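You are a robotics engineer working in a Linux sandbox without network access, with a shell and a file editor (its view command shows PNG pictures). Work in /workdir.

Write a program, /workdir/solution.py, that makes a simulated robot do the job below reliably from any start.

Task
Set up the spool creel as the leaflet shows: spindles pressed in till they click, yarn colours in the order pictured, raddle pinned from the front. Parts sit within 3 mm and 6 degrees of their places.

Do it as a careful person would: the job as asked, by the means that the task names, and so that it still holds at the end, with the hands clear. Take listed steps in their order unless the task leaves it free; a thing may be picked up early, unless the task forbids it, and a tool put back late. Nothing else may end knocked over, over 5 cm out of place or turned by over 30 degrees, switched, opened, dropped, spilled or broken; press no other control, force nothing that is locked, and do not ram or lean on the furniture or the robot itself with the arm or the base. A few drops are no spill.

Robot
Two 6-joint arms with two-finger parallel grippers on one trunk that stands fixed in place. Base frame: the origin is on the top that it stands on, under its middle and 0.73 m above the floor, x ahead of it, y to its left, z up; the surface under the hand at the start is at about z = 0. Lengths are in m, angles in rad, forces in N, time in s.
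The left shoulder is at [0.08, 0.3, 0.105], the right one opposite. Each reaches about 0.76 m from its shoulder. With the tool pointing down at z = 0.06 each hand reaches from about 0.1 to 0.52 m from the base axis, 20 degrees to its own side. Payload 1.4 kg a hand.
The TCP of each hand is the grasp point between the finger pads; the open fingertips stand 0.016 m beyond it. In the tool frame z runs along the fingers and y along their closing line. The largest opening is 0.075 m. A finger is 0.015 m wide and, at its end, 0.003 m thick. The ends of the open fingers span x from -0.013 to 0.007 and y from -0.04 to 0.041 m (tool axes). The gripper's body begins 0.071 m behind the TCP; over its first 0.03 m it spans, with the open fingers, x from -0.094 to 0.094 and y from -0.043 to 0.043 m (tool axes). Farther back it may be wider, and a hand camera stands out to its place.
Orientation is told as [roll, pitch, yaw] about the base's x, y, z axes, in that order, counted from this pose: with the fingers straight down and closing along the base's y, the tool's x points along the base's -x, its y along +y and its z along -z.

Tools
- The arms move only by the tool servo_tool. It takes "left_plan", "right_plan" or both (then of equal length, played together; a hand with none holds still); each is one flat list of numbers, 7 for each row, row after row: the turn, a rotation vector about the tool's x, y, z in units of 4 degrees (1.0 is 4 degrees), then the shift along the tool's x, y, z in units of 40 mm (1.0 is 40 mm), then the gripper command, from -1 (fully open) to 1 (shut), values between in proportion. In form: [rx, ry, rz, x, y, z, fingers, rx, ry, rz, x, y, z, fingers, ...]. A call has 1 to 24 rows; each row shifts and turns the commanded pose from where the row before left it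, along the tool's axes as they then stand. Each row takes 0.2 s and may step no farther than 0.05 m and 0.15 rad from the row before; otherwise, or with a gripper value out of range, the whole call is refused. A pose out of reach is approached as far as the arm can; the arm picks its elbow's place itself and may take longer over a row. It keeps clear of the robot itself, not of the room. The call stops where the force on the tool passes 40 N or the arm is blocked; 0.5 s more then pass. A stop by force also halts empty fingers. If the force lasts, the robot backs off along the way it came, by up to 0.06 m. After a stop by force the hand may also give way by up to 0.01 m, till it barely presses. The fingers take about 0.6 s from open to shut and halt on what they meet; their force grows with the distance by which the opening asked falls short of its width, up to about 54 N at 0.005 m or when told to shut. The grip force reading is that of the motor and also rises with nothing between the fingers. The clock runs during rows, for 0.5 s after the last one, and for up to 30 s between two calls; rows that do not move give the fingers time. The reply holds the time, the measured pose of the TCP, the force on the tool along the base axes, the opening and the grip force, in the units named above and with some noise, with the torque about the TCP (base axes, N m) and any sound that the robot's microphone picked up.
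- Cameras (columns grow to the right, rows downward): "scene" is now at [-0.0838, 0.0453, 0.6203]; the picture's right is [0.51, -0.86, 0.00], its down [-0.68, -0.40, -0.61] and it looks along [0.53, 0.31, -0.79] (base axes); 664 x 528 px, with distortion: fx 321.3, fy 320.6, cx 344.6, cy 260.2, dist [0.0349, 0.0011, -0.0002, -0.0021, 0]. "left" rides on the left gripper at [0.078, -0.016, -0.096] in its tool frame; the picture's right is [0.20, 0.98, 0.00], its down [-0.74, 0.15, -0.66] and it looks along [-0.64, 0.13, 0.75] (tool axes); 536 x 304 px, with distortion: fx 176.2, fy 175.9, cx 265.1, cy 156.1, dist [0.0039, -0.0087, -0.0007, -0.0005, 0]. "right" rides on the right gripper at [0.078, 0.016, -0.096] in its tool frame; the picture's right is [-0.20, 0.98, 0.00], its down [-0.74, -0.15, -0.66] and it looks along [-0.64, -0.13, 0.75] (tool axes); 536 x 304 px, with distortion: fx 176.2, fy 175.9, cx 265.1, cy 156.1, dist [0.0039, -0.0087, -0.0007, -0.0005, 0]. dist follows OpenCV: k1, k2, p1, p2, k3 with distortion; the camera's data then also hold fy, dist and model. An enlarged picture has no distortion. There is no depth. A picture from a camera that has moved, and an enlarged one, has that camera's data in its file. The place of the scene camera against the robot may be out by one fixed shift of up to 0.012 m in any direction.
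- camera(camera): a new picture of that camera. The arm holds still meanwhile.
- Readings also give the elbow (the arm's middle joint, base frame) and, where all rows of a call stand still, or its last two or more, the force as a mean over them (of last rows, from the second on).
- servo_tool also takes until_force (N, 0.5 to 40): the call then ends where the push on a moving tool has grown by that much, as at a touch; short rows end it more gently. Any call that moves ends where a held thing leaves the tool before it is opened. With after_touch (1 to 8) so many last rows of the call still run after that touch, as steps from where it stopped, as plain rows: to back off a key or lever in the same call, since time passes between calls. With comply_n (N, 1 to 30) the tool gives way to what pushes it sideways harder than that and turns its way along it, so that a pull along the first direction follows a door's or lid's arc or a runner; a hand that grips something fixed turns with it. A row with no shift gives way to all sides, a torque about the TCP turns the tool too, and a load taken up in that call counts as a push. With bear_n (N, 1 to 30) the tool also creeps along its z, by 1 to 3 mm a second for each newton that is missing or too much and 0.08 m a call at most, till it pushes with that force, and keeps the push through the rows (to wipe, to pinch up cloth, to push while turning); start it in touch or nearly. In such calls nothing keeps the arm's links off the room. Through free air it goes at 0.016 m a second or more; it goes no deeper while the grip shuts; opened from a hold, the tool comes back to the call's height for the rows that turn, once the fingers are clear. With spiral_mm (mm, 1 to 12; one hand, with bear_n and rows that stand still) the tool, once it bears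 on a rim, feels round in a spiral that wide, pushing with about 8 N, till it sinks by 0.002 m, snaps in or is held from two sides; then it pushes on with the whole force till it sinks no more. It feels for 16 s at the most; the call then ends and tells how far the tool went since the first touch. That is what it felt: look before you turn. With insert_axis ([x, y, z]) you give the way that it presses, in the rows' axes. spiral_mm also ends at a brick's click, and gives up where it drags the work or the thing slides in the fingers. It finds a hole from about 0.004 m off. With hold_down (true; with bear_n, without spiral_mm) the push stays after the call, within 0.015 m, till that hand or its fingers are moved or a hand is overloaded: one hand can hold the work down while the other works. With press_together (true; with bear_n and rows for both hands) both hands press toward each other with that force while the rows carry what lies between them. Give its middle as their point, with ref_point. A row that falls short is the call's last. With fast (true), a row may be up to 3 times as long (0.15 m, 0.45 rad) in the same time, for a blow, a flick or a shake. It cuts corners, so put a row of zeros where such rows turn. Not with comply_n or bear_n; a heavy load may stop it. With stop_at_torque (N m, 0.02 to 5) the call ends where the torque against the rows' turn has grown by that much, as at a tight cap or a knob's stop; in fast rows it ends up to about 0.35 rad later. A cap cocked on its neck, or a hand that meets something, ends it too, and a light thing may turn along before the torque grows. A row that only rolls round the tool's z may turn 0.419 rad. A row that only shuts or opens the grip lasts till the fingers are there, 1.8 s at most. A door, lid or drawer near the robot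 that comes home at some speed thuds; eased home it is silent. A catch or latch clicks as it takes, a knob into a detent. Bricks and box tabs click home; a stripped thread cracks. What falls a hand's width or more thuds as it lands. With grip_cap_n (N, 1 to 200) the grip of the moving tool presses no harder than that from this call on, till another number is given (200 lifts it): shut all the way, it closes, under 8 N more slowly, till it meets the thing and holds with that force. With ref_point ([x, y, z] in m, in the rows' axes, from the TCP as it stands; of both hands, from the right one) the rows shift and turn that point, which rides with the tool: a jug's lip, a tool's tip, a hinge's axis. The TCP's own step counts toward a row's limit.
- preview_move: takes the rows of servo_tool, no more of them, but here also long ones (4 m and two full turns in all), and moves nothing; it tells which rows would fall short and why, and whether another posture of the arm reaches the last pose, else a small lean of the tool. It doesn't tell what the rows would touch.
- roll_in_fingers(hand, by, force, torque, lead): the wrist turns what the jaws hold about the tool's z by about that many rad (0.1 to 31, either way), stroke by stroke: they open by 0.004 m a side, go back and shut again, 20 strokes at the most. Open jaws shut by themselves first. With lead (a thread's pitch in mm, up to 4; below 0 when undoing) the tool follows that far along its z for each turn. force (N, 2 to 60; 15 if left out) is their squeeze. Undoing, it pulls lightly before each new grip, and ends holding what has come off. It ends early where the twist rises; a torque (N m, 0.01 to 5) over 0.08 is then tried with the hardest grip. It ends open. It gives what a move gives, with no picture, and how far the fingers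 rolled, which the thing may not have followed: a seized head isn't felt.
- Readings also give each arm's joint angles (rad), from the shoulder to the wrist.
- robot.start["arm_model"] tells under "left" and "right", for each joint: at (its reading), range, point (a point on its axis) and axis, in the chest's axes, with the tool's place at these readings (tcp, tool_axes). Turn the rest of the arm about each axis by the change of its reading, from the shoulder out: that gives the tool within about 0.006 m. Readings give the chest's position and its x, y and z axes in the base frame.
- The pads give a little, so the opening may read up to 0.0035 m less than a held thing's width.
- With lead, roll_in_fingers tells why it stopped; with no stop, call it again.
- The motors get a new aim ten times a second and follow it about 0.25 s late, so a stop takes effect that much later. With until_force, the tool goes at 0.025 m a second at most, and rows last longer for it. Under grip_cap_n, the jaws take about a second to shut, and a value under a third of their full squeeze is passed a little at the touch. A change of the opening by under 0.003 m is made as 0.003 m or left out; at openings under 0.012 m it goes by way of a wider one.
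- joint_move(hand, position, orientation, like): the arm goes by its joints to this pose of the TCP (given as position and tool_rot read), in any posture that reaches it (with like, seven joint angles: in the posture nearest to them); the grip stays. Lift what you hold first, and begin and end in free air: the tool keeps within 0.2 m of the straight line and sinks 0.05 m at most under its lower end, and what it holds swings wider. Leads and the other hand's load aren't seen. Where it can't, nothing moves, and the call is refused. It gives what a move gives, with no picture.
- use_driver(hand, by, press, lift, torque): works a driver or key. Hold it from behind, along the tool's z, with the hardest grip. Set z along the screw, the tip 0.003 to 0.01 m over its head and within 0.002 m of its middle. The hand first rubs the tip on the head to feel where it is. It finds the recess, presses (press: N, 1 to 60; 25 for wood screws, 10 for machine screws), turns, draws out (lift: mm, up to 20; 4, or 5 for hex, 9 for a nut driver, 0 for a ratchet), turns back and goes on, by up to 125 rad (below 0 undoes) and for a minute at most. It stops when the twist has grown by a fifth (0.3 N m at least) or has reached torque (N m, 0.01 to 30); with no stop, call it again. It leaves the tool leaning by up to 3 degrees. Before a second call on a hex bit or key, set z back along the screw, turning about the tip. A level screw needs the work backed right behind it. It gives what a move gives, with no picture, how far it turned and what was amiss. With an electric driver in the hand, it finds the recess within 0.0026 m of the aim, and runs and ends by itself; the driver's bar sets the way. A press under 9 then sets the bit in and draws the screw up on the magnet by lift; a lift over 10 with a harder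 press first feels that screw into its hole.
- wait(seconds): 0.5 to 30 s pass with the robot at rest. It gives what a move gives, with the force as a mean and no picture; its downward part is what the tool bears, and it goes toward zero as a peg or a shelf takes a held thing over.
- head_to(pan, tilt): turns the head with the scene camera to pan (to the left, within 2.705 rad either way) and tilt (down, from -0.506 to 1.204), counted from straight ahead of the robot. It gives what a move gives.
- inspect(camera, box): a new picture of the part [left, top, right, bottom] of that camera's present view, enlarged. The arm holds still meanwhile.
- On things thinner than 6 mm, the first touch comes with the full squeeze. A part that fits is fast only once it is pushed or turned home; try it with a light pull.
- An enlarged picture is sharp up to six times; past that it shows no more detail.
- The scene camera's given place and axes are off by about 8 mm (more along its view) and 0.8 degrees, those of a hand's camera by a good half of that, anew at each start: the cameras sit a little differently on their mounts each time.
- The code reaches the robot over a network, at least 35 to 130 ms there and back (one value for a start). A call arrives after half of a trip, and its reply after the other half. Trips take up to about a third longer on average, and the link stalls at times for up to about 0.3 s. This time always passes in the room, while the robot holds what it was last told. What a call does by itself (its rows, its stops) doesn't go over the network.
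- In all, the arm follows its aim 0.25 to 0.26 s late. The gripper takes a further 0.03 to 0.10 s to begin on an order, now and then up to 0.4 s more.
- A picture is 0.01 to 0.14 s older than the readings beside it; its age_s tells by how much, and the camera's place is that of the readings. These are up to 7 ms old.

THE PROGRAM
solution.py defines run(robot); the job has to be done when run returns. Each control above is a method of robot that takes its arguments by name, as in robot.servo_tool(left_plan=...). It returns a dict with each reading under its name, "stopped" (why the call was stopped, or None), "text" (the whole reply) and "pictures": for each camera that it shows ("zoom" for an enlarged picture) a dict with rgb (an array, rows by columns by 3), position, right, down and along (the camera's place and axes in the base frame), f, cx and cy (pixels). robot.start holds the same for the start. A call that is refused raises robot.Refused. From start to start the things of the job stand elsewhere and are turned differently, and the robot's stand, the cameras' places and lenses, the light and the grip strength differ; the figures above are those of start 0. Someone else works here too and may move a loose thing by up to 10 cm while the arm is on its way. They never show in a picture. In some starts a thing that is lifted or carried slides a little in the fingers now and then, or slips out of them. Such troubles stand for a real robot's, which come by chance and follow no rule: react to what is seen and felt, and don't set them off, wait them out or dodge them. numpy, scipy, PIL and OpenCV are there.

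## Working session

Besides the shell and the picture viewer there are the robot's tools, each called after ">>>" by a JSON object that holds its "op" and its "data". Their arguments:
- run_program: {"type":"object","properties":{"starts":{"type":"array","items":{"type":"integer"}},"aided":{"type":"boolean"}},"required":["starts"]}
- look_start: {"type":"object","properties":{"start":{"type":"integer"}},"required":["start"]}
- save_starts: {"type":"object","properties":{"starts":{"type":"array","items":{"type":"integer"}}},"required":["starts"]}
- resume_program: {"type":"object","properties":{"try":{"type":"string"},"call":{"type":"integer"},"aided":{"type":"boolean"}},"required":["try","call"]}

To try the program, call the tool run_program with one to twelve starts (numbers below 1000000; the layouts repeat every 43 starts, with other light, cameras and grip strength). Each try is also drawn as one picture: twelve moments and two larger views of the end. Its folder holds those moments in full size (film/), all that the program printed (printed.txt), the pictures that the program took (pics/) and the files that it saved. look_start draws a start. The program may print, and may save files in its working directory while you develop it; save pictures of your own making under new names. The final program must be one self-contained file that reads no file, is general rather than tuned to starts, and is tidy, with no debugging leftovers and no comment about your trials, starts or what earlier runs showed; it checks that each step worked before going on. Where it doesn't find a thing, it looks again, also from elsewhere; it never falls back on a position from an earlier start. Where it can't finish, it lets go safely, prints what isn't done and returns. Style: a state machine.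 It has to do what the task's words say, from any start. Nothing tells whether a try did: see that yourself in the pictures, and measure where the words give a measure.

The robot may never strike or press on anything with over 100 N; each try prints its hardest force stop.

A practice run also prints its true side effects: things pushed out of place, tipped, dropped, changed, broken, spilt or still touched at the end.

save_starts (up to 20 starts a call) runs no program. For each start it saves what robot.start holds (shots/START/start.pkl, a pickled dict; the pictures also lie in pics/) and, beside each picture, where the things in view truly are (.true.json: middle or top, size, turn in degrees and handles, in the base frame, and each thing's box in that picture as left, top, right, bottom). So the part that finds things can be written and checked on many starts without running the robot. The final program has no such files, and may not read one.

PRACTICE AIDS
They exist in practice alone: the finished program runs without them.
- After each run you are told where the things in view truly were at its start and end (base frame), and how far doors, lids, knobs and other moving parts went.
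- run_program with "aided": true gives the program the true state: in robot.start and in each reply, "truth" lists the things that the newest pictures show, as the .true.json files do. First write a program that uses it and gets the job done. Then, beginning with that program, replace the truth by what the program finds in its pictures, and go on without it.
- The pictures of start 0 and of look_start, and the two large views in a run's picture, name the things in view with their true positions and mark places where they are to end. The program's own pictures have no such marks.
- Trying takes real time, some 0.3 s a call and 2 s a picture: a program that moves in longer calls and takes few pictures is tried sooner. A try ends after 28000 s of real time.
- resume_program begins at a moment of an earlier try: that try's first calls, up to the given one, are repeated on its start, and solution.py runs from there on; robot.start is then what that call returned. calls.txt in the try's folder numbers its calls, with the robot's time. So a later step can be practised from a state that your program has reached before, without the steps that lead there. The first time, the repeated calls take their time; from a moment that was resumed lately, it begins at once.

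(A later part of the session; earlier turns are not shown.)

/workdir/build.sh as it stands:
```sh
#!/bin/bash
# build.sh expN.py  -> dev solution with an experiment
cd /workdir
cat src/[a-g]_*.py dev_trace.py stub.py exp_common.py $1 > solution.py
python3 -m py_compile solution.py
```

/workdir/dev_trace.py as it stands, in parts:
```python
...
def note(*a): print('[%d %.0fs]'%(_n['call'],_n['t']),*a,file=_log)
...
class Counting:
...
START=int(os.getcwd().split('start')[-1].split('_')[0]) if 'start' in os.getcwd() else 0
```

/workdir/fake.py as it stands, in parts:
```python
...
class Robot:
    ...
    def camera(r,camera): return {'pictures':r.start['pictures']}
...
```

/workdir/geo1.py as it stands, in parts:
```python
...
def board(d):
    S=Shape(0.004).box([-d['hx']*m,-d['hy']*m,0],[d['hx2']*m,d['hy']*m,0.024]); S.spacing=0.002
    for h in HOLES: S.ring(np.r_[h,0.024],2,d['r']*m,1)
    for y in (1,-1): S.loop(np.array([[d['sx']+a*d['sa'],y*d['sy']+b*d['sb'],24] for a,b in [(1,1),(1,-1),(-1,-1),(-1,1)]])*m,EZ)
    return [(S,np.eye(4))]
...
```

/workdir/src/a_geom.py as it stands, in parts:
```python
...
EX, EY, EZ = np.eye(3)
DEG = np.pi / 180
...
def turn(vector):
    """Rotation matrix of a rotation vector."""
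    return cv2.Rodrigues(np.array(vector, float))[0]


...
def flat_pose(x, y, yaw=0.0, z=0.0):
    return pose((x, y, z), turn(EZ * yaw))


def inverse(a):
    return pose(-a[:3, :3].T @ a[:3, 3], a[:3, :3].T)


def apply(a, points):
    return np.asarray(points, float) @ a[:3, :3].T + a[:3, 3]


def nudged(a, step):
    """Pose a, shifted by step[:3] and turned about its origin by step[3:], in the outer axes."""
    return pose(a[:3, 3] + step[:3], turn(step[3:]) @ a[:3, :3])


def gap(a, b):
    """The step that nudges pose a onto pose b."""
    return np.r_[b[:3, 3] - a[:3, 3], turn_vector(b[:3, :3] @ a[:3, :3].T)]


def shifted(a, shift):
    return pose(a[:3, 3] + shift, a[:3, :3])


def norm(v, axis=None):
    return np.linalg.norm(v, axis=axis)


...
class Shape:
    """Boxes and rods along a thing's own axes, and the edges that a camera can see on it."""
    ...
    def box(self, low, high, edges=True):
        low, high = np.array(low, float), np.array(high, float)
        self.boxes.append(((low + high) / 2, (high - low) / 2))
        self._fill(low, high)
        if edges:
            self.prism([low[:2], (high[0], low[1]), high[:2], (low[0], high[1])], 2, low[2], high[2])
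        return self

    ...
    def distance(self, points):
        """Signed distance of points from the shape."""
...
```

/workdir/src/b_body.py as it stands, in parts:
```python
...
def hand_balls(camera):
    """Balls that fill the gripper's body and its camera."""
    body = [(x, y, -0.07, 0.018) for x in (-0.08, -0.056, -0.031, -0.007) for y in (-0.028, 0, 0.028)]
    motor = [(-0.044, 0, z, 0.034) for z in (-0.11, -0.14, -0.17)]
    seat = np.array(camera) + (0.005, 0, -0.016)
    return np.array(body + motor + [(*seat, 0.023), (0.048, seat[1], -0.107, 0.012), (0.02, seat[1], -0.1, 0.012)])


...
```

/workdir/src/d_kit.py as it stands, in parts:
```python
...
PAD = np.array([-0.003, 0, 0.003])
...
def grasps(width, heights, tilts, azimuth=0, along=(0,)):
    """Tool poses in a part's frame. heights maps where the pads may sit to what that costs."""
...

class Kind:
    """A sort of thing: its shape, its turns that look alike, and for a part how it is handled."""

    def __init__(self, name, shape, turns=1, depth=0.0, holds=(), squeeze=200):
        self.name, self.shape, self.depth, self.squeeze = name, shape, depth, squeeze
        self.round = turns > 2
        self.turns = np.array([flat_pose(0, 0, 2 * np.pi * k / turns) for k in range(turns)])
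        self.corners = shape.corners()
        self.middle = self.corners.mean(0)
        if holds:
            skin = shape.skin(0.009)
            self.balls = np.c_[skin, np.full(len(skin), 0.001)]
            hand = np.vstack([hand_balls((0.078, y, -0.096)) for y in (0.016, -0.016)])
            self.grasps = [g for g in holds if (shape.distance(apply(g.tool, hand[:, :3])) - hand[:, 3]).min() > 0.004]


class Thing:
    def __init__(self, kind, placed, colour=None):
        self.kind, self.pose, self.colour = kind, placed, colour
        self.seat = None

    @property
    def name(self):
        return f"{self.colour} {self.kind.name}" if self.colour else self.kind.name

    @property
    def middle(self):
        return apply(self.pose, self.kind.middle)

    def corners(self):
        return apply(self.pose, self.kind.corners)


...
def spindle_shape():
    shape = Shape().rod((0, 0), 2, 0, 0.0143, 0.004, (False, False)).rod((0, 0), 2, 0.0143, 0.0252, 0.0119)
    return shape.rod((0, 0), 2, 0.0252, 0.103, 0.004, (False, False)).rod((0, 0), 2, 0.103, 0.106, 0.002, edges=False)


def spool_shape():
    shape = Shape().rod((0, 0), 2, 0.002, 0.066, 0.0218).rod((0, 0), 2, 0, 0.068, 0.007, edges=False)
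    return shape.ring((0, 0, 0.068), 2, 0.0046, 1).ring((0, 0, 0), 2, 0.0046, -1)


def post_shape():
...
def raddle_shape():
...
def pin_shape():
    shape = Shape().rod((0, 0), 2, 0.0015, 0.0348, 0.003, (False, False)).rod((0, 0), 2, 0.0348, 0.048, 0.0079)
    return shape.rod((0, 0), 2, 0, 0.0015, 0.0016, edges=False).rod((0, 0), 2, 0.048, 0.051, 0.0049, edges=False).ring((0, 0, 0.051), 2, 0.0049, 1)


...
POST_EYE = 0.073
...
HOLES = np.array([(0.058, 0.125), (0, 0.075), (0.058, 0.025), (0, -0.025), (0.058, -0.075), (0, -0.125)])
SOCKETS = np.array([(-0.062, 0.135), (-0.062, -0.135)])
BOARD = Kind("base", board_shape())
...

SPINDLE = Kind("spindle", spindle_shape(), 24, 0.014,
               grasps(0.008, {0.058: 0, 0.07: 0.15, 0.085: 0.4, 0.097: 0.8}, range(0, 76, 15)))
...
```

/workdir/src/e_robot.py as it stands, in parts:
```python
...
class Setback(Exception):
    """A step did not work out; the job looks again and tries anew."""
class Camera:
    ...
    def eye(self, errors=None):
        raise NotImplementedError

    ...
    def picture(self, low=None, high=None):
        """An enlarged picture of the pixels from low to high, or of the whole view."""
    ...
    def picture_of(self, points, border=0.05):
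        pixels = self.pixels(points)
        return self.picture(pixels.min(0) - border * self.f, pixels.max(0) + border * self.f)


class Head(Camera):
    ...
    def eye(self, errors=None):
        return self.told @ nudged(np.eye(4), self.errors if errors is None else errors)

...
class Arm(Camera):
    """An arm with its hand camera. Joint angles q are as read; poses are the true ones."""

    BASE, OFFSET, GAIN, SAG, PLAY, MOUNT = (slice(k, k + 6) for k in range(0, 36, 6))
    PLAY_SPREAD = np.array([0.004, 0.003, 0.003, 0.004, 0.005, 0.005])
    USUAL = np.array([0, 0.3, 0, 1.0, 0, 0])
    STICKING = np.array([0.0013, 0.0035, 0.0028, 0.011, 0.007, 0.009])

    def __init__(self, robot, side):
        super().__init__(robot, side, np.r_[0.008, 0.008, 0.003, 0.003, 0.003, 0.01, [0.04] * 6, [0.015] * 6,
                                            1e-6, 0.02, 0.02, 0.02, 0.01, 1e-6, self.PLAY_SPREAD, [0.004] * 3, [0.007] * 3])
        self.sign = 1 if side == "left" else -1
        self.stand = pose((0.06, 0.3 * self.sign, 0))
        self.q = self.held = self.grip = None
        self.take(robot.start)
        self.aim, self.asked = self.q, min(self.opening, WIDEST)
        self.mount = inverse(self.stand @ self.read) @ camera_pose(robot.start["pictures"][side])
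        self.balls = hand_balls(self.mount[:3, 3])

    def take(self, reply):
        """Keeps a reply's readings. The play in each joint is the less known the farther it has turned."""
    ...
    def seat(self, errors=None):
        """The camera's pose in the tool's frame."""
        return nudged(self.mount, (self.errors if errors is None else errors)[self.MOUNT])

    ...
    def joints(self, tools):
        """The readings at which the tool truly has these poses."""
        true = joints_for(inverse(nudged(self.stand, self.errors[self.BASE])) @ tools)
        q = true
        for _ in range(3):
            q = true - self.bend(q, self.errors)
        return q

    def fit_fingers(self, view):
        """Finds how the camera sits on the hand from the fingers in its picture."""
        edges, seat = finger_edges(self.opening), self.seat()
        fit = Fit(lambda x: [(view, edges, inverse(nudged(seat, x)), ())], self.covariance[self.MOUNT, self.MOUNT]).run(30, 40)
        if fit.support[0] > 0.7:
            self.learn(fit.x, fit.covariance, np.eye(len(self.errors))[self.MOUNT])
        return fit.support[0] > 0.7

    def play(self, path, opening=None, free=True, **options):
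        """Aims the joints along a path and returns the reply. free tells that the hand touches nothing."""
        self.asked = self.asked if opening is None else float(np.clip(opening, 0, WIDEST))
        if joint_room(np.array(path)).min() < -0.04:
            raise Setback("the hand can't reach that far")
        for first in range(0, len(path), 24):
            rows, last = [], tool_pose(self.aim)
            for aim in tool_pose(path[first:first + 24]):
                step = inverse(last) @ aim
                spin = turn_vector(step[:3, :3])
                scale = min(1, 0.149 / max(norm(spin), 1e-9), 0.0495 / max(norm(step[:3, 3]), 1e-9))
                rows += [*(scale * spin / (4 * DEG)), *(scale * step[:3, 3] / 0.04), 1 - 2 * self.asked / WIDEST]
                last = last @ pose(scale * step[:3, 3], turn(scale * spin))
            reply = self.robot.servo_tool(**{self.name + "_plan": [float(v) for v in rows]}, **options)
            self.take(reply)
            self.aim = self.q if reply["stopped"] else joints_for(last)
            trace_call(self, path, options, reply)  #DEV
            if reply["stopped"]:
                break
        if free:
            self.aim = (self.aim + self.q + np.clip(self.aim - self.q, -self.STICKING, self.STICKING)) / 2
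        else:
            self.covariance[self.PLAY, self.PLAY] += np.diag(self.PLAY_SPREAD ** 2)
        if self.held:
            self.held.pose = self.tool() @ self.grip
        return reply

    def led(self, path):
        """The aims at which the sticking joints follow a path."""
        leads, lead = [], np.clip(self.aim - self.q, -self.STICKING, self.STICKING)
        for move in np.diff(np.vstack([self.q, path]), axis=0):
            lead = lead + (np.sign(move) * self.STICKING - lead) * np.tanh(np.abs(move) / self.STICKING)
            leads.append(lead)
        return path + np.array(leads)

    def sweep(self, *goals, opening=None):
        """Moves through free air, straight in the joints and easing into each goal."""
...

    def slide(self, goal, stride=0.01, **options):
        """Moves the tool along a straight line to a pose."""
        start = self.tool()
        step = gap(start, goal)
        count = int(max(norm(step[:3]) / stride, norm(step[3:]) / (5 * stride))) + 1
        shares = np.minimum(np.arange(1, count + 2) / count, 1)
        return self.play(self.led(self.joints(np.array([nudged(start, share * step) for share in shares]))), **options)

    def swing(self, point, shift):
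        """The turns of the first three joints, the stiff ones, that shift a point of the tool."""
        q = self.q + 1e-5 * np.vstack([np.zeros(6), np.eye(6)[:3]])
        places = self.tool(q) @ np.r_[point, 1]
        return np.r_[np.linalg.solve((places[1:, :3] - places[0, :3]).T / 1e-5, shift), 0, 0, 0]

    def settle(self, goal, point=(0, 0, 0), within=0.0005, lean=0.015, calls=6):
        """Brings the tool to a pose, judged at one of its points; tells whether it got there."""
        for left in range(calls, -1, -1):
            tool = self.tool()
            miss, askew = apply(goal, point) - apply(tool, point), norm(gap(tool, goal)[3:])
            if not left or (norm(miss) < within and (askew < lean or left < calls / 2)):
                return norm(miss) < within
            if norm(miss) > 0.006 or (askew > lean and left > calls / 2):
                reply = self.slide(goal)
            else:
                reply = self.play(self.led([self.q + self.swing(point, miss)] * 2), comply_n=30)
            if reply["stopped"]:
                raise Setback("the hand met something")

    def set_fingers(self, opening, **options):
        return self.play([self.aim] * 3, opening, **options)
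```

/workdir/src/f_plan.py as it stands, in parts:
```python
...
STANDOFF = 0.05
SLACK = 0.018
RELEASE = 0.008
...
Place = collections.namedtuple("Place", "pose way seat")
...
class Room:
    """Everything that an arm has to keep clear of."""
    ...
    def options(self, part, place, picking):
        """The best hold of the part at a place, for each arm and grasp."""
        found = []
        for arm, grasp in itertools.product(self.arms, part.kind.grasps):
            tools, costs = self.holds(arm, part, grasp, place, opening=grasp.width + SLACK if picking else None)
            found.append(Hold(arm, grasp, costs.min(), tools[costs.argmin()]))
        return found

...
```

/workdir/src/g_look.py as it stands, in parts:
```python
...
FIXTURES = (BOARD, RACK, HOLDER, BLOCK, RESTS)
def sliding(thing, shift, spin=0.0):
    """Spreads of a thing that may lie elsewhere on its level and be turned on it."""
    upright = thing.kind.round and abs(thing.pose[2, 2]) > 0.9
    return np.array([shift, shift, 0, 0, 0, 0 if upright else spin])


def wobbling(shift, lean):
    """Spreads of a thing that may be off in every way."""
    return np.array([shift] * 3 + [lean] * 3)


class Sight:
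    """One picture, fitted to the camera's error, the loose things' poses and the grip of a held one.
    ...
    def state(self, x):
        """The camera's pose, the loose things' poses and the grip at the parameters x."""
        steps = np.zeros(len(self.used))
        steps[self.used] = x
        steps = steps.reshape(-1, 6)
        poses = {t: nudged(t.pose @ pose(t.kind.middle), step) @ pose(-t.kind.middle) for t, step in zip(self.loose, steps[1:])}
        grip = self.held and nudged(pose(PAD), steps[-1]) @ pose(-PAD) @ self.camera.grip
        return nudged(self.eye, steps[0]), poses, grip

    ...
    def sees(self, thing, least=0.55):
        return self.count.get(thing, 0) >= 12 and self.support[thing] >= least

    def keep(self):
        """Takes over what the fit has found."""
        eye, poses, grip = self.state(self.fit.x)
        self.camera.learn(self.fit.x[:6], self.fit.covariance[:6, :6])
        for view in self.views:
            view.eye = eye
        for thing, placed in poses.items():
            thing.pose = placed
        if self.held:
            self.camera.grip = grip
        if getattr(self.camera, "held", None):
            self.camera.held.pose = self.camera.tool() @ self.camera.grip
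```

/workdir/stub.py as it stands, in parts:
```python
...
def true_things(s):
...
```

```bash
cd /workdir && sed -n '8,22p;48,56p' runs/034*/out.txt | cut -c1-230; sed -n '55,60p' runs/034*/calls.txt | cut -c1-200
```

```text
[11 21s]    pic 3 l f289 r18 base 0.95/159 rests 0.73/153 | [-0.4  1.1 -1.   0.6  0.6 -0.1]
[11 21s] way 1 0.2s
[22 34s]    l 2 rows  err [-11.57  -5.69  10.29] [  3  35  25 -98  14  -5] F [-6.5 -1.5 17. ] w 0.0 g 0.0  2 (left hand): the force on the tool passed its limit at 42 N (the readings ['the force on the tool passed its limit at 42 
[25 36s]    l 2 rows  err [-13.41  -6.69   8.08] [ 13  42   5 -79  -5  18] F [-5.2 -2.1 20.1] w 0.0 g 0.0  2 (left hand): the force on the tool passed its limit at 44 N (the readings ['the force on the tool passed its limit at 44 
[26 38s]    l 2 rows  err [ 1.57 -3.16 11.3 ] [ -2  34  13 -24  27 -10] F [-3.6 -0.3 20.4] w 0.0 g 0.1  2 (left hand): the force on the tool passed its limit at 41 N (the readings ['the force on the tool passed its limit at 41 N (
[27 39s]    l 2 rows  err [10.48  0.65 13.34] [  5  38  12  16   4 -11] F [-1.8 -0.2 18. ] w 0.0 g 0.0  2 (left hand): the force on the tool passed its limit at 45 N (the readings ['the force on the tool passed its limit at 45 N (
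[28 40s]    l 2 rows  err [ 4.33 -0.43 11.8 ] [ -6  30  17 -15  12  21] F [-3.9 -1.2 18.7] w 0.0 g 0.1  2 (left hand): the force on the tool passed its limit at 41 N (the readings ['the force on the tool passed its limit at 41 N (
[30 42s]    l 2 rows  err [-4.43  2.63 11.77] [  0  23  28 -60 -15 -22] F [-3.2 -0.3 18.7] w 0.0 g 0.0  2 (left hand): the force on the tool passed its limit at 41 N (the readings ['the force on the tool passed its limit at 41 N (
[34 46s]    l 2 rows  err [ 1.47  0.39 12.17] [  3  30  19 -28  -2 -15] F [-2.6 -1.7 19.7] w 0.0 g 0.1  2 (left hand): the force on the tool passed its limit at 40 N (the readings ['the force on the tool passed its limit at 40 N (
[41 53s]    l 2 rows  err [ 2.19 -3.21 12.14] [  7  21  28 -39   1  36] F [-2.1 -0.3 18.1] w 0.0 g 0.1  2 (left hand): the force on the tool passed its limit at 40 N (the readings ['the force on the tool passed its limit at 40 N (
[45 57s]    l 2 rows  err [-0.83 -4.89 11.24] [  4  20  25 -47  20   1] F [-1.8  0.3 17.7] w 0.0 g 0.0  2 (left hand): the force on the tool passed its limit at 41 N (the readings ['the force on the tool passed its limit at 41 N (
[48 60s]    l 2 rows  err [ 4.45  4.32 12.06] [  2  20  29 -24 -25   6] F [-0.8  0.5 16.6] w 0.0 g 0.0  2 (left hand): the force on the tool passed its limit at 43 N (the readings ['the force on the tool passed its limit at 43 N (
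[55 67s]    pic 4 l f152 r15 base 0.93/260 rack 0.83/18 rack 0.77/76 rests 0.59/118 | [ 1.9 -3.4 -2.3 -0.2 -0.4 -0.1]
[55 67s] way 1 0.1s
[58 72s] push 0 [-7.98 -3.96  1.29] [-1.4 -2.1 15.1]
55 67.2 s inspect
56 69.7 s servo_tool
57 71.2 s servo_tool
58 72.2 s servo_tool
59 73.1 s servo_tool
60 74.1 s servo_tool
```

View /workdir/runs/034_start0/film.png

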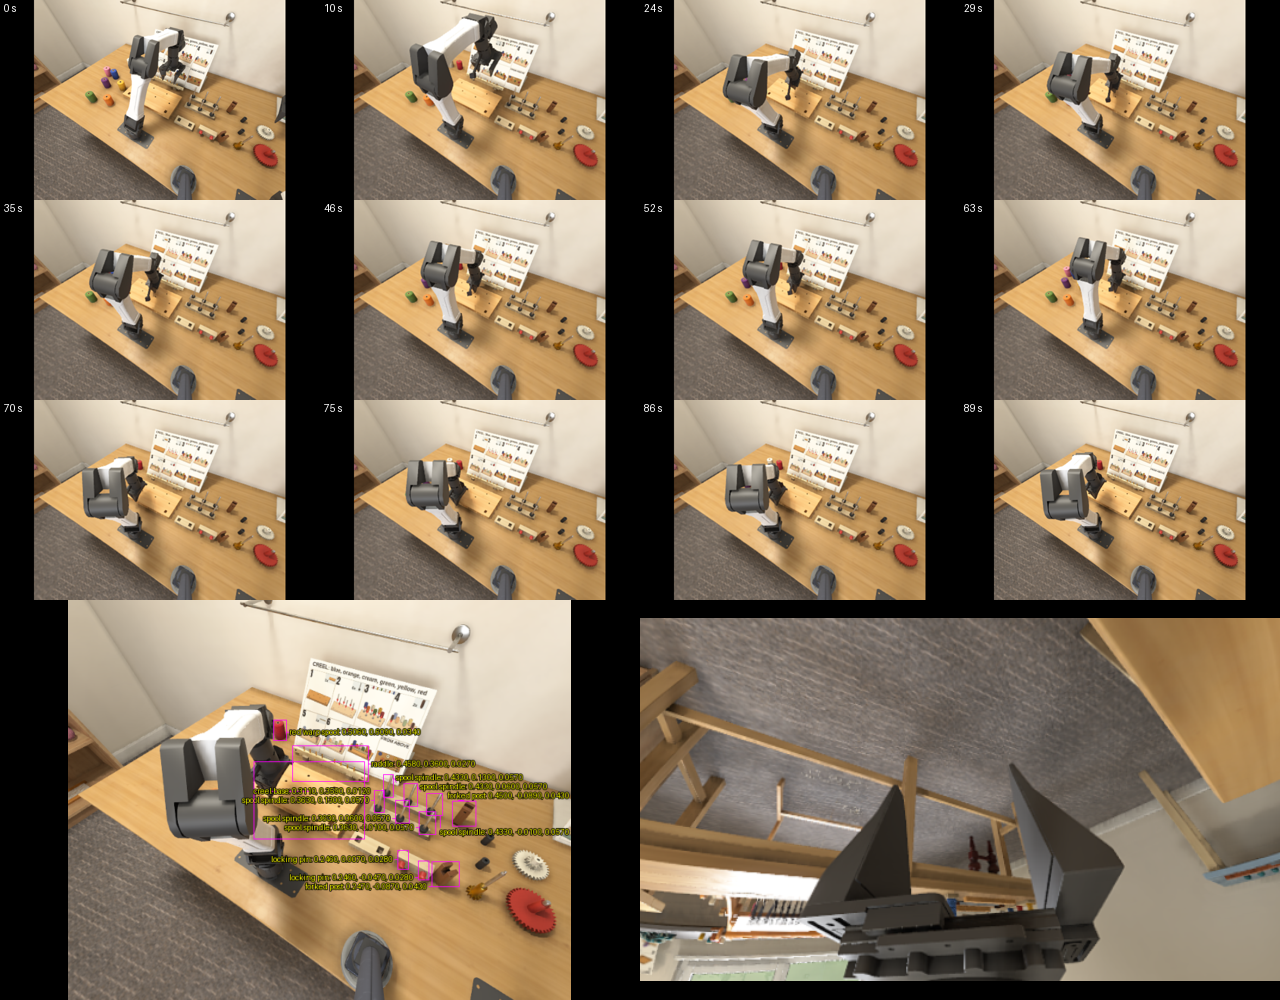

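```bash
cd /workdir
python3 - <<'EOF'
s=open('src/e_robot.py').read()
s=s.replace("""    STICKING = np.array([0.0013, 0.0035, 0.0028, 0.011, 0.007, 0.009])
""","""    STICKING = np.array([0.0013, 0.0035, 0.0028, 0.011, 0.007, 0.009])
    STIFFNESS = np.array([200, 400, 400, 22, 14, 11])
""")
s=s.replace("        self.q = self.held = self.grip = None\n","        self.q = self.held = self.grip = None\n        self.clicked = self.calibrated = False\n")
s=s.replace("""            self.take(reply)
            self.aim = self.q if""","""            self.take(reply)
            self.clicked |= "snap" in reply["text"] or "click" in reply["text"]
            self.aim = self.q if""")
a=s.index("    def slide(")
s=s[:a]+'''    def slide(self, goal, stride=0.01, **options):
        """Moves the tool along a straight line to a pose."""
        start = self.tool()
        step = gap(start, goal)
        count = int(max(norm(step[:3]) / stride, norm(step[3:]) / (5 * stride))) + 1
        shares = np.minimum(np.arange(1, count + 2) / count, 1)
        return self.play(self.led(self.joints(np.array([nudged(start, share * step) for share in shares]))), **options)

    def levers(self, point):
        """How each joint shifts and turns a point of the tool."""
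        here, *moved = self.tool(self.q + 1e-5 * np.vstack([np.zeros(6), np.eye(6)])) @ pose(point)
        return np.array([gap(here, there) for there in moved]) / 1e-5

    def steer(self, point, steps, **options):
        """Takes a point of the tool through small steps from where it is.

        The wrist is soft and sticks, so it only does the turning; the three stiff joints do the shifting.
        """
        levers = self.levers(point)
        wrist = np.linalg.solve(levers.T, np.c_[np.zeros((len(steps), 3)), steps[:, 3:]].T).T[:, 3:]
        stiff = np.linalg.solve(levers[:3, :3].T, (steps[:, :3] - wrist @ levers[3:, :3]).T).T
        return self.play(self.led(self.q + np.c_[stiff, wrist]), comply_n=30, **options)

    def settle(self, goal, point=(0, 0, 0), within=0.0007, lean=0.015, calls=5, **options):
        """Brings the tool to a pose, judged at one of its points."""
        for left in range(calls, 0, -1):
            miss = gap(self.tool() @ pose(point), goal @ pose(point))
            askew = norm(miss[3:]) > lean and left > calls / 2
            if norm(miss[:3]) < within and not askew:
                return
            if norm(miss[:3]) > 0.006 or norm(miss[3:]) > 0.05:
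                reply = self.slide(goal, **options)
            else:
                reply = self.steer(point, np.array([np.r_[miss[:3], miss[3:] * askew]] * 2), **options)
            if reply["stopped"]:
                raise Setback("the hand met something")

    def bear(self, goal, point, force):
        """Aims beyond a pose, so that a point of the tool pushes there with a force."""
        aim = self.joints(goal) + self.levers(point)[:, :3] @ force / self.STIFFNESS
        return self.play(self.aim + np.outer((0.35, 0.7, 1, 1), aim - self.aim), free=False)

    def set_fingers(self, opening, **options):
        return self.play([self.aim] * 3, opening, **options)
'''
open('src/e_robot.py','w').write(s)

s=open('src/g_look.py').read()
s=s.replace("""        poses = {t: nudged(t.pose @ pose(t.kind.middle), step) @ pose(-t.kind.middle) for t, step in zip(self.loose, steps[1:])}
""","""        poses = {t: nudged(t.pose @ pose(t.pivot), step) @ pose(-t.pivot) for t, step in zip(self.loose, steps[1:])}
""")
open('src/g_look.py','w').write(s)

s=open('src/d_kit.py').read()
s=s.replace("""        self.seat = None

""","""        self.seated = False

    @property
    def pivot(self):
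        \"\"\"The point of its own that it turns about when it gives.\"\"\"
        return np.zeros(3) if self.seated else self.kind.middle

""")
open('src/d_kit.py','w').write(s)
EOF
cat > src/j_skills.py <<'EOF'


# ----------------------------------------------------------------------------------------------
# Handling one part with one arm
# ----------------------------------------------------------------------------------------------

FIRM_GRIP = np.array([0.001, 0.0003, 0.001, 0.005, 0.015, 0.005])
LOOSE_GRIP = np.array([0.004, 0.0005, 0.004, 0.01, 0.08, 0.02])


class Lost(Setback):
    """The part is not where it was thought to be."""


class Hand:
    """The skills of an arm that is guided by its own camera."""

    def __init__(self, room, arm):
        self.room, self.arm = room, arm

    def travel(self, goal, opening=None):
        opening = self.arm.asked if opening is None else opening
        way = self.room.way(self.arm, goal, self.arm.opening if self.arm.held else max(opening, self.arm.opening))
        if way is None:
            raise Setback("there is no clear way")
        self.arm.sweep(*way, opening=opening)

    def look(self, close, loose=None, gripped=None, marks=None):
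        """Measures loose things and the grip from a whole picture and a close one; tells whether they showed."""
        views = [self.arm.picture(), self.arm.picture_of(close)]
        sight = Sight(self.room, self.arm, views, loose, gripped, marks).run()
        if sight.sees_all():
            sight.keep()
        return sight.sees_all()

    def measure(self, part, shift):
        """Measures a part that stands or lies about so far from its known place."""
        if not self.look(part.corners(), {part: sliding(part, shift, min(20 * shift, 0.1))}):
            raise Lost(f"the {part.name} is not at its place")

    def check_grip(self, close=None, loose=None, marks=None):
        """Measures how the held part sits in the fingers, along with the things that it is to meet."""
        arm, part = self.arm, self.arm.held
        if arm.opening < 0.003:
            arm.held = None
            raise Lost(f"the {part.name} is not in the fingers")
        close = part.corners() if close is None else close
        if not any(self.look(close, loose, grip, marks) for grip in (FIRM_GRIP, LOOSE_GRIP)):
            raise Setback(f"the {part.name} doesn't show in the fingers")

    def grasp(self, part, hold, source):
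        """From the standoff, closes on the part and takes it out of its place."""
        arm, tool = self.arm, inverse(part.pose) @ hold.tool
        arm.settle(part.pose @ tool @ pose(-EZ * 0.022), within=0.002, calls=2)
        self.measure(part, 0.001)
        arm.settle(part.pose @ tool, PAD, 0.001, calls=3)
        for _ in range(3):
            self.measure(part, 0.001)
            miss = gap(pose(PAD), inverse(arm.tool()) @ part.pose @ tool @ pose(PAD))
            if norm(miss[:3]) < 0.0015 and norm(miss[3:]) < 0.03:
                break
            arm.settle(part.pose @ tool, PAD, 0.001, calls=3)
        note('pre-close', miss * 1000)  #DEV
        miss = gap(pose(PAD), inverse(arm.tool()) @ part.pose @ tool @ pose(PAD))
        arm.set_fingers(0, free=False, grip_cap_n=part.kind.squeeze)
        if not -0.005 < arm.opening - hold.grasp.width < 0.002:
            self.let_go(hold.grasp.width + SLACK)
            raise Lost(f"the fingers didn't close on the {part.name}")
        arm.held, arm.grip = part, nudged(pose(PAD), miss * (1, 0, 1, 0, 1, 0)) @ pose(-PAD) @ inverse(tool)
        g0 = arm.grip  #DEV
        if arm.slide(shifted(arm.tool(), source.way), 0.005)["stopped"]:
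            raise Setback(f"the {part.name} doesn't come free")
        self.check_grip()
        note('grip off', gap(g0, arm.grip) * 1000, 'w', arm.opening * 1000)  #DEV

    def let_go(self, opening):
        """Opens the fingers and backs them off."""
        self.arm.set_fingers(opening)
        self.arm.held = None
        self.arm.slide(self.arm.tool() @ pose(-EZ * STANDOFF))

    def offset(self, goal):
        """Where the held part's feet are, in the frame of its goal."""
        part = self.arm.held
        return apply(inverse(goal) @ part.pose, part.kind.feet) - part.kind.feet

    def hover(self, seat, height, within, aside=(0, 0)):
        """Holds the part at a height over its seat, by sight."""
        arm, part = self.arm, self.arm.held
        for _ in range(4):
            arm.settle(seat.pose() @ pose((*aside, height)) @ inverse(arm.grip), arm.grip[:3, 3], within,
                       0.005 if len(part.kind.feet) > 1 else 0.015, 4)
            self.watch(seat)
            if norm(self.offset(seat.pose())[:, :2] - aside, 1).max() < 1.5 * within:
                return

    def watch(self, seat):
        part = self.arm.held
        close = apply(part.pose, part.kind.corners.clip((-0.02, -0.08, 0), (0.02, 0.08, 0.03)))
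        self.check_grip(np.vstack([close, apply(seat.pose(), [EZ * part.kind.mouths[0]])]), seat.loose(), seat.marks)
        note('   at', (self.offset(seat.pose()) * 1000).ravel(), gap(np.eye(4), inverse(seat.pose()) @ part.pose)[3:] / DEG, 'F', self.arm.force)  #DEV

    def stir(self, seat, mouth):
        """Lowers the part through a mouth, circling lightly so that it finds its way in."""
        arm, kind, goal = self.arm, self.arm.held.kind, seat.pose()
        shares = np.arange(1, 21) / 20
        angles, widths = 2 * np.pi * 3 * shares, np.sin(np.pi * shares) ** 0.5
        steps = np.zeros((24, 6))
        steps[:20] = kind.stir * widths[:, None] * np.c_[np.cos(angles), np.sin(angles), np.zeros((20, 3)), np.sin(1.6 * angles)]
        steps[:, 2] = np.r_[0.001 - (kind.lead + 0.003) * shares, -kind.lead - np.array([0.003, 0.004, 0.004, 0.004])]
        steps[:, 2] += mouth - self.offset(goal)[:, 2].mean()
        arm.steer(arm.grip[:3, 3], (steps.reshape(-1, 3) @ goal[:3, :3].T).reshape(-1, 6), free=False)

    def enter(self, seat, mouth):
        """Brings the part through a mouth, which it meets at that height over its seat."""
        arm, kind = self.arm, self.arm.held.kind
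        random = np.random.default_rng(0)
        for attempt in range(8):
            self.hover(seat, mouth + 0.003, 0.0007, random.normal(0, 0.0003 * (attempt // 2), 2))
            self.stir(seat, mouth)
            self.watch(seat)
            above = self.offset(seat.pose())[:, 2].max() - mouth
            note('RES', kind.name, attempt, 'above %.1f' % (above * 1000), 'IN' if above < -kind.lead - 0.0015 else 'OUT')  #DEV
            if above < -kind.lead - 0.0015:
                return
            arm.slide(shifted(arm.tool(), seat.pose()[:3, 2] * 0.005), 0.003)
        raise Setback(f"the {arm.held.name} doesn't go in")

    def insert(self, seat):
        """From above its seat, puts the held part in and presses it home."""
        arm, kind = self.arm, self.arm.held.kind
        self.watch(seat)
        arm.clicked = False
        for mouth in kind.mouths:
            self.enter(seat, mouth)
        goal = seat.pose()
        home = shifted(arm.tool(), -goal[:3, 2] * self.offset(goal)[:, 2].mean())
        arm.slide(home, 0.005, free=False)
        for force in kind.pushes:
            if not arm.clicked:
                arm.bear(home, arm.grip[:3, 3], -goal[:3, 2] * force)
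                note('push', force, self.offset(goal).ravel() * 1000, arm.force)  #DEV
        arm.bear(home, arm.grip[:3, 3], np.zeros(3))
        self.watch(seat)
EOF
python3 - <<'EOF'
s=open('/workdir/src/d_kit.py').read()
a=s.index("class Kind:"); b=s.index("class Thing:")
s=s[:a]+'''class Kind:
    """A sort of thing: its shape, and how many turns about its z look alike."""

    def __init__(self, name, shape, turns=1):
        self.name, self.shape, self.round = name, shape, turns > 2
        self.turns = np.array([flat_pose(0, 0, 2 * np.pi * k / turns) for k in range(turns)])
        self.corners = shape.corners()
        self.middle = self.corners.mean(0)


class Part(Kind):
    """A sort of thing that is to be put into a seat.

    On the way there its feet meet mouths at these heights over the seat, a taper as long as lead
    guides them in, stir is how widely it feels for them, and pushes are the forces that seat it.
    """

    def __init__(self, name, shape, turns, holds, mouths, lead, stir, pushes, squeeze=200, feet=((0, 0, 0),)):
        super().__init__(name, shape, turns)
        self.mouths, self.lead, self.pushes, self.squeeze = mouths, lead, pushes, squeeze
        self.stir, self.feet = np.array([stir[0], stir[1], 0, 0, 0, stir[2]]), np.array(feet, float)
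        skin = shape.skin(0.009)
        self.balls = np.c_[skin, np.full(len(skin), 0.001)]
        hand = np.vstack([hand_balls((0.078, y, -0.096)) for y in (0.016, -0.016)])
        self.grasps = [g for g in holds if (shape.distance(apply(g.tool, hand[:, :3])) - hand[:, 3]).min() > 0.004]


'''+s[b:]
a=s.index("SPINDLE = Kind(")
s=s[:a]+'''SPINDLE = Part("spindle", spindle_shape(), 24,
               grasps(0.008, {0.058: 0, 0.07: 0.15, 0.085: 0.4, 0.097: 0.8}, range(0, 76, 15)),
               mouths=(0.014,), lead=0.001, stir=(0.0018, 0.0018, 0), pushes=(14, 22, 29, 34))
SPOOL = Part("spool", spool_shape(), 24, grasps(0.044, {0.04: 0, 0.052: 0.1}, range(-30, 76, 15)),
             mouths=(0.08,), lead=0.003, stir=(0.0015, 0.0015, 0), pushes=(3,), squeeze=25)
POST = Part("post", post_shape(), 2,
            grasps(0.024, {0.048: 0}, range(-60, 76, 15)) + grasps(0.03, {0.055: 0, 0.075: 0.15}, range(-60, 76, 15), 90),
            mouths=(0.016,), lead=0.002, stir=(0.0015, 0.0015, 0), pushes=(12,))
RADDLE = Part("raddle", raddle_shape(), 2, grasps(0.01, {0.02: 0}, range(-45, 46, 15), 90, (0, 0.037, -0.037, 0.062, -0.062)),
              mouths=(0.0236, 0.009), lead=0.002, stir=(0.0015, 0.002, 0.01), pushes=(8,), feet=((0, 0.135, 0), (0, -0.135, 0)))
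PIN = Part("pin", pin_shape(), 24,
           grasps(0.016, {0.0505: 0, 0.0525: 0.3, 0.055: 0.8}, range(-60, 31, 10)) + grasps(0.016, {0.048: 0, 0.051: 0.5}, range(60, 121, 10)),
           mouths=(0.0348,), lead=0.0015, stir=(0.0015, 0.0015, 0), pushes=(4, 8))
'''
open('/workdir/src/d_kit.py','w').write(s)
s=open('/workdir/src/g_look.py').read()
s=s.replace('''    def keep(self):''','''    def sees_all(self):
        """Tells whether the loose things and the held one show where the fit has put them."""
        return all(self.sees(thing) for thing in self.things[:len(self.loose) + bool(self.held)])

    def keep(self):''')
open('/workdir/src/g_look.py','w').write(s)
EOF
cat > exp_common.py <<'EOF'
class Seat:
    def __init__(s,board,kind,spot,under=None):
        s.board,s.kind,s.spot,s.under=board,kind,spot,under; s.marks=[board]; s.spin=np.eye(4)
    def loose(s):
        return {s.under:np.array([.0002,.0002,.0002,.008,.008,0 if s.under.kind.round else .01])} if s.under else {}
    def pose(s):
        P=s.board.pose@s.spot@s.spin
        if s.under and s.kind is SPOOL: P=shifted(P,(apply(s.under.pose,(0,0,.106))-apply(P,(0,0,.08)))*(1,1,0))
        if s.under and s.kind is PIN: P=shifted(P,apply(s.under.pose,(0,0,POST_EYE))-apply(P,(0,0,.02)))
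        return P
    def place(s,things):
        P=s.pose(); return Place(P,P[:3,2]*(s.kind.mouths[0]+(0.009 if s.kind is RADDLE else 0)+0.014),[t for t in things if t is s.board or t is s.under or (s.kind in(RADDLE,PIN) and t.seated and t.kind in(POST,RADDLE))])
class Job:
    def __init__(s,robot):
        s.robot=robot; s.arms=[Arm(robot,'left'),Arm(robot,'right')]; s.room=Room(s.arms); s.head=Head(robot); s.hands={a:Hand(s.room,a) for a in s.arms}
        s.B,s.room.things=true_things(START); s.board=s.of(BOARD)[0]
        leaf=Kind('leaflet',Shape().box((0,-.21,0),(0.05,.21,.27)))
        s.room.things.append(Thing(leaf,s.B@pose((0.205,-0.02,0),turn(EY*19*DEG))))
        s.fix=[t for t in s.room.things if t.kind in FIXTURES]
    def of(s,k): return [t for t in s.room.things if t.kind is k]
    def park(s,arm): s.hands[arm].travel(np.r_[arm.sign*2.3,0.2,0,1.1,0,0])
    def calibrate(s,arm):
        arm.calibrated=True
        c=apply(s.B,(0,np.clip(arm.stand[1,3]-s.B[1,3],-0.25,0),0))-arm.stand[:3,3]; az=np.arctan2(c[1],c[0]); far=norm(c)
        for k,(da,q1,q2,q3,q4,q5) in enumerate([(0,-0.1,0.05,1.2,0,0),(0.2,0.25,-0.2,0.9,-0.4,0.7),(-0.2,0.0,0.1,0.9,0.4,-0.7)]):
            q=np.array([az+da,q1+0.2*(far>0.5),q2,q3-0.4*(far>0.5),q4,q5]); s.hands[arm].travel(q)
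            if k==0: note('fingers',arm.fit_fingers(arm.picture(np.array([130,90]),np.array([400,243]))),arm.errors[arm.MOUNT]*1000)
            g=Sight(s.room,arm,[arm.picture()]).run()
            if sum(g.support[t]*g.count[t] for t in g.things)>max(60,0.55*sum(g.count.values())): g.keep()
    def move(s,part,seat,side=None):
        src=Place(part.pose,part.pose[:3,2]*0.034 if part.kind is PIN else EZ*0.027,s.fix); dst=seat.place(s.room.things)
        A=s.room.options(part,src,True); Bq=s.room.options(part,dst,False)
        c=[a.cost+b.cost+a.grasp.cost for a,b in zip(A,Bq)]; k=int(np.argmin(c)); a,b=A[k],Bq[k]; g=a.grasp; arm=a.arm; H=s.hands[arm]
        note('CHOOSE',part.name,arm.name,'tilt',round(tilt_of(g)),apply(g.tool,PAD)*1000,g.width,a.cost,b.cost)
        if not np.isfinite(c[k]): return False
        for o in s.arms:
            if o is not arm and abs(o.q[0])<2: s.park(o)
        if not arm.calibrated: s.calibrate(arm)
        rel=inverse(part.pose)@a.tool
        H.travel(arm.joints(a.tool@pose(-EZ*STANDOFF)),g.width+SLACK)
        H.measure(part,0.003); a=a._replace(tool=part.pose@rel)
        H.grasp(part,a,src)
        seat.spin=inverse(seat.pose())@b.tool@inverse(g.tool); seat.spin[:3,3]=0
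        H.travel(arm.joints(shifted(seat.pose(),dst.way)@inverse(arm.grip)))
        H.insert(seat); H.let_go(g.width+RELEASE); part.seated=True
        ok=H.look(part.corners(),{part:wobbling(0.001,0.02)*(1,1,1,1,1,not part.kind.round)},None,[s.board]); e=gap(seat.pose(),part.pose); note('FINAL',part.name,ok,e[:3]*1000,e[3:]/DEG)
        return True
def tilt_of(g):
    z=g.tool[:3,2]; return np.degrees(np.arccos(-z[2]))*np.sign(g.tool[2,0]*-1 or 1)
EOF
cat > exp10.py <<'EOF'
def run(robot):
    j=Job(Counting(robot))
    for a in j.arms: a.sweep(np.array([0,-0.1,0.03,1.2,0,0]))
    sp=j.of(SPINDLE); n=NSP
    for p,h in list(zip(sp,HOLES))[:n]: j.move(p,Seat(j.board,SPINDLE,flat_pose(*h,0,0.01)))
    for p,h,u in list(zip(j.of(SPOOL),HOLES,sp))[:n]: j.move(p,Seat(j.board,SPOOL,flat_pose(*h,0,0.036),u))
    po=j.of(POST)
    for p,h in zip(po,SOCKETS): j.move(p,Seat(j.board,POST,flat_pose(*h,0,0.008)))
    j.move(j.of(RADDLE)[0],Seat(j.board,RADDLE,flat_pose(-0.062,0,0,0.061)))
    for p,h,u in zip(j.of(PIN),SOCKETS,po): j.move(p,Seat(j.board,PIN,pose((-0.042,h[1],0.081),turn(-EY*np.pi/2)),u))
NSP=2
EOF
sed -i 's/\[a-g\]_/[a-j]_/' build.sh; ./build.sh exp10.py
```

```text
(no output)
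```

>>> {"op": "run_program", "data": {"starts": [0]}}

```text
start 0: the program crashed; ended at 234 s after 207 calls; force stops 0; side effects: sc post0 is still touched; picture: runs/035_start0/film.png
truly, at the start (base frame, m): blue warp spool middle [0.327, 0.695, 0.034], turned -92.0 degrees; orange warp spool middle [0.136, 0.556, 0.034], turned -98.0 degrees; cream warp spool middle [0.49, 0.687, 0.034], turned -93.0 degrees; green warp spool middle [0.102, 0.663, 0.034], turned 119.0 degrees; yellow warp spool middle [0.268, 0.574, 0.034], turned -91.0 degrees; red warp spool middle [0.506, 0.609, 0.034], turned 124.0 degrees; forked post middle [0.45, -0.089, 0.043], turned 79.0 degrees; forked post middle [0.247, -0.087, 0.043], turned 136.0 degrees; raddle middle [0.458, 0.36, 0.027], turned -90.0 degrees; locking pin middle [0.246, 0.007, 0.028], turned -90.0 degrees; locking pin middle [0.246, -0.047, 0.028], turned -90.0 degrees; spool spindle middle [0.363, 0.13, 0.057], turned -90.0 degrees; spool spindle middle [0.363, 0.06, 0.057], turned -90.0 degrees; spool spindle middle [0.363, -0.01, 0.057], turned -90.0 degrees; spool spindle middle [0.433, 0.13, 0.057], turned -90.0 degrees; spool spindle middle [0.433, 0.06, 0.057], turned -90.0 degrees
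truly, at the end (base frame, m): blue warp spool middle [0.365, 0.485, 0.07], turned -62.0 degrees; orange warp spool middle [0.307, 0.435, 0.07], turned -68.0 degrees; cream warp spool middle [0.49, 0.687, 0.034], turned -93.0 degrees; green warp spool middle [0.102, 0.663, 0.034], turned 119.0 degrees; yellow warp spool middle [0.268, 0.574, 0.034], turned -91.0 degrees; red warp spool middle [0.506, 0.609, 0.034], turned 124.0 degrees; forked post middle [0.253, 0.496, 0.109], turned -126.0 degrees; forked post middle [0.247, -0.087, 0.043], turned 136.0 degrees; raddle middle [0.458, 0.36, 0.027], turned -90.0 degrees; locking pin middle [0.246, 0.007, 0.028], turned -90.0 degrees; locking pin middle [0.246, -0.047, 0.028], turned -90.0 degrees; spool spindle middle [0.366, 0.485, 0.063], turned -60.0 degrees; spool spindle middle [0.308, 0.435, 0.063], turned -59.0 degrees; spool spindle middle [0.363, -0.01, 0.057], turned -90.0 degrees; spool spindle middle [0.433, 0.13, 0.057], turned -90.0 degrees; spool spindle middle [0.433, 0.06, 0.057], turned -90.0 degrees
Traceback (most recent call last):
  File "solution.py", line 1377, in run
    for p,h in zip(po,SOCKETS): j.move(p,Seat(j.board,POST,flat_pose(*h,0,0.008)))
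                                ~~~~~~^^^^^^^^^^^^^^^^^^^^^^^^^^^^^^^^^^^^^^^^^^^^
  File "solution.py", line 1364, in move
    H.travel(arm.joints(shifted(seat.pose(),dst.way)@inverse(arm.grip)))
    ~~~~~~~~^^^^^^^^^^^^^^^^^^^^^^^^^^^^^^^^^^^^^^^^^^^^^^^^^^^^^^^^^^^^
  File "solution.py", line 1151, in travel
    self.arm.sweep(*way, opening=opening)
    ~~~~~~~~~~~~~~^^^^^^^^^^^^^^^^^^^^^^^
  File "solution.py", line 818, in sweep
    reply = self.play(self.led(self.q + (3 * shares ** 2 - 2 * shares ** 3) * (goal - self.q)), opening)
  File "solution.py", line 779, in play
    raise Setback("the hand can't reach that far")
<run_path>.Setback: the hand can't reach that far
```

```bash
cd /workdir && cat > lg.sh <<'EOF'
#!/bin/bash
# lg.sh RUN pattern
d=$(ls -d /workdir/runs/$1* | tail -1); [ "$1" = - ] && d=$(ls -d /workdir/runs/* | tail -1)
grep -E "$2" $d/out.txt | cut -c1-${3:-170}
EOF
chmod +x lg.sh; ./lg.sh - "CHOOSE|RES|FINAL|  at |push|grip off"
```

```text
[2 4s] CHOOSE spindle left tilt 45 [ 0.  0. 58.] 0.008 0.5991174273963714 0.6032629246434869
[27 36s] grip off [-0.15  0.02  0.24 -0.41 -5.37  0.41] w 7.0
[32 44s]    at [-0.91 -2.91 29.89] [-1.54 -0.2   0.59] F [1.8 0.5 2.7]
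[35 45s]    at [ 0.48  0.8  17.64] [-0.48 -0.27  0.18] F [-0.8 -0.2  1.6]
[38 51s]    at [ 2.27 -0.81  9.71] [-1.15  0.57 -0.24] F [-2.6 -3.4 -0.2]
[38 51s] RES spindle 0 above -4.3 IN
[40 54s] push 14 [ 0.89 -0.11 -1.45] [-2.4 -2.4  9.5]
[41 55s] push 22 [-1.01  0.53 -3.12] [-1.5 -0.2 16.7]
[42 56s] push 29 [-3.82  1.57 -6.56] [-1.7 -0.3 19.2]
[45 58s]    at [ 1.41 -1.   -0.41] [-0.93  0.1  -1.12] F [-1.6 -5.6 -4.3]
[49 61s] FINAL spindle True [ 1.6   0.21 -0.72] [ 0.24 -0.05 -0.83]
[49 61s] CHOOSE spindle left tilt 30 [ 0.  0. 58.] 0.008 0.6039816632902899 0.6049627286699458
[66 79s] grip off [-0.35 -0.09  0.35  0.58 -9.98 -0.34] w 7.0
[71 87s]    at [-1.55 -2.01 27.15] [-0.92  0.32  0.08] F [2.1 1.3 2.2]
[77 92s]    at [ 0.46 -1.21 17.06] [-0.21 -0.32 -0.11] F [-1.2 -1.4 -1.9]
[80 93s]    at [-0.18 -0.2  17.1 ] [-0.27 -0.42  0.25] F [4.  3.  0.3]
[83 98s]    at [ 1.03 -0.48  8.96] [-0.85  1.46  0.61] F [-2.8 -4.4 -2.8]
[83 98s] RES spindle 0 above -5.0 IN
[85 101s] push 14 [-2.3  -0.65 -1.65] [-6.  -4.8  8.9]
[88 102s]    at [-0.01 -0.56  0.03] [-0.62  0.9  -0.14] F [-0.2 -2.3 -1. ]
[92 106s] FINAL spindle True [ 1.23 -0.19 -0.74] [ 0.09 -0.26  0.5 ]
[92 106s] CHOOSE blue spool left tilt 15 [ 0.  0. 40.] 0.044 0.6646923073444082 0.8741696739978994
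[106 120s] grip off [-0.98  0.25 -0.26  2.94 -9.92 -0.71] w 42.9
[110 126s]    at [-0.18 -1.19 94.82] [0.32 0.1  0.12] F [-0.2  0.   2. ]
[115 129s]    at [-0.08 -1.92 83.29] [-0.31 -0.24  0.09] F [7.5 2.3 2.9]
[120 132s]    at [ 0.12 -0.54 83.82] [-0.52 -0.4   0.38] F [-4.  -1.6 -5. ]
[123 138s]    at [ 1.05 -0.6  73.42] [-0.66  1.36  0.25] F [-5.8 -3.4 -5.1]
[123 138s] RES spool 0 above -6.6 IN
[125 143s] push 3 [-1.33 -0.43  0.37] [-3.3 -2.   1.6]
[130 144s]    at [-0.79  0.51  0.18] [-0.14  0.91  0.01] F [-2.1 -1.2 -1.5]
[134 148s] FINAL blue spool True [-0.71 -0.01 -1.68] [-0.31  0.12  0.02]
[134 148s] CHOOSE orange spool left tilt 30 [ 0.  0. 40.] 0.044 0.6682781236312897 0.8599251351024525
[152 166s] grip off [-0.05  0.24  0.04  0.6  -3.08 -0.29] w 42.9
[156 172s]    at [-1.89 -3.37 95.97] [-0.24  0.13 -0.93] F [-5.   0.4 -4.8]
[162 176s]    at [ 0.41 -1.76 83.12] [-0.14 -0.17 -0.52] F [ 5.2 -1.   1.6]
[167 179s]    at [-0.33  1.08 83.67] [-0.31 -0.37 -0.08] F [5.8 0.8 2.6]
[170 180s]    at [-0.49  0.56 83.65] [-0.28 -0.38 -0.11] F [2.3 2.4 1.7]
[173 186s]    at [ 0.05  0.41 74.23] [ 0.19  1.45 -0.13] F [-1.   0.2  1.8]
[173 186s] RES spool 0 above -5.8 IN
[175 191s] push 3 [-2.55  1.48  1.1 ] [-3.9 -1.7  0.5]
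[178 192s]    at [-1.2  -0.25  1.44] [0.38 1.3  0.23] F [-2.4 -0.9 -0.4]
[182 196s] FINAL orange spool True [-1.07 -0.63  0.27] [1.09 0.61 0.25]
[182 196s] CHOOSE post left tilt 30 [ 0.  0. 48.] 0.024 0.822608722203486 1.0683363823427858
[202 215s] grip off [ 0.08 -0.01 -0.01 -0.49  1.2  -0.32] w 23.5ls: cannot access '/workdir/runs/-*': No such file or directory
```

```bash
cd /workdir && sed -i 's#d=$(ls -d /workdir/runs/$1\* | tail -1); \[ "$1" = - \] && d=$(ls -d /workdir/runs/\* | tail -1)#p=$1; [ "$1" = - ] \&\& p=""; d=$(ls -d /workdir/runs/$p* | tail -1)#' lg.sh; tail -12 runs/035*/out.txt | cut -c1-220; tail -5 runs/035*/calls.txt
```

```text
[182 196s] CHOOSE post left tilt 30 [ 0.  0. 48.] 0.024 0.822608722203486 1.0683363823427858
[187 205s]    pic 45 l f152 r12 post 0.88/256 rack 0.86/50 rack 0.87/188 | [-1.6  0.6 -0.5  0.5 -0.  -0.5] [0.2 0.3 0.  0.  0.  0.6]
[190 207s]    pic 46 l f152 r8 post 0.84/255 rack 0.85/35 rack 0.86/147 | [ 0.2  0.5 -0.2  0.1  0.  -0.1] [ 0.  -0.2  0.   0.   0.  -0.4]
[192 210s]    l 2 rows {'comply_n': 30} err [ 0.83 -0.96 -1.62] [ 2 -8  7  0 -8 10] F [-1.6  2.3 -1.5] w 41.0 g 0.0  
[193 210s]    l 2 rows {'comply_n': 30} err [-0.35  0.17 -3.24] [ 2 -5 -3  1 -8  9] F [ 8.4 -9.6  0.9] w 41.0 g 0.0  
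[195 210s]    pic 47 l f152 r8 post 0.88/248 rack 0.78/27 rack 0.83/155 | [ 0.2  0.3 -1.2  0.1  0.1 -0.1] [-0.1  0.   0.   0.   0.   0.1]
[196 212s]    l 2 rows {'comply_n': 30} err [-0.24  0.72 -2.77] [ 0 -2 -6  3 -4  6] F [ 4.9 -7.2  0.1] w 41.0 g 0.1  
[198 212s]    pic 48 l f152 r8 post 0.86/247 rack 0.76/25 rack 0.83/155 | [-0.   0.1  0.2 -0.  -0.   0. ] [-0.1 -0.1  0.   0.   0.  -0.2]
[198 212s] pre-close [-0.34 -0.45  0.16  1.05  6.45  2.17]
[199 213s]    l 3 rows {'grip_cap_n': 200} err [ 0.31  0.52 -2.07] [ 0 -3 -2  1 -5  8] F [-0.5  0.5 -0.4] w 23.5 g 54.2  
[202 215s]    pic 49 l f152 r8 post 0.86/169 rack 0.93/8 rack 0.88/160 | [-0.1  0.5  0.7  0.1 -0.   0. ] [ 0.  -0.   0.  -0.   0.1 -0. ]
[202 215s] grip off [ 0.08 -0.01 -0.01 -0.49  1.2  -0.32] w 23.5
203 218.2 s servo_tool
204 222.3 s servo_tool
205 227.7 s servo_tool
206 228.8 s servo_tool
207 234.0 s servo_tool
```

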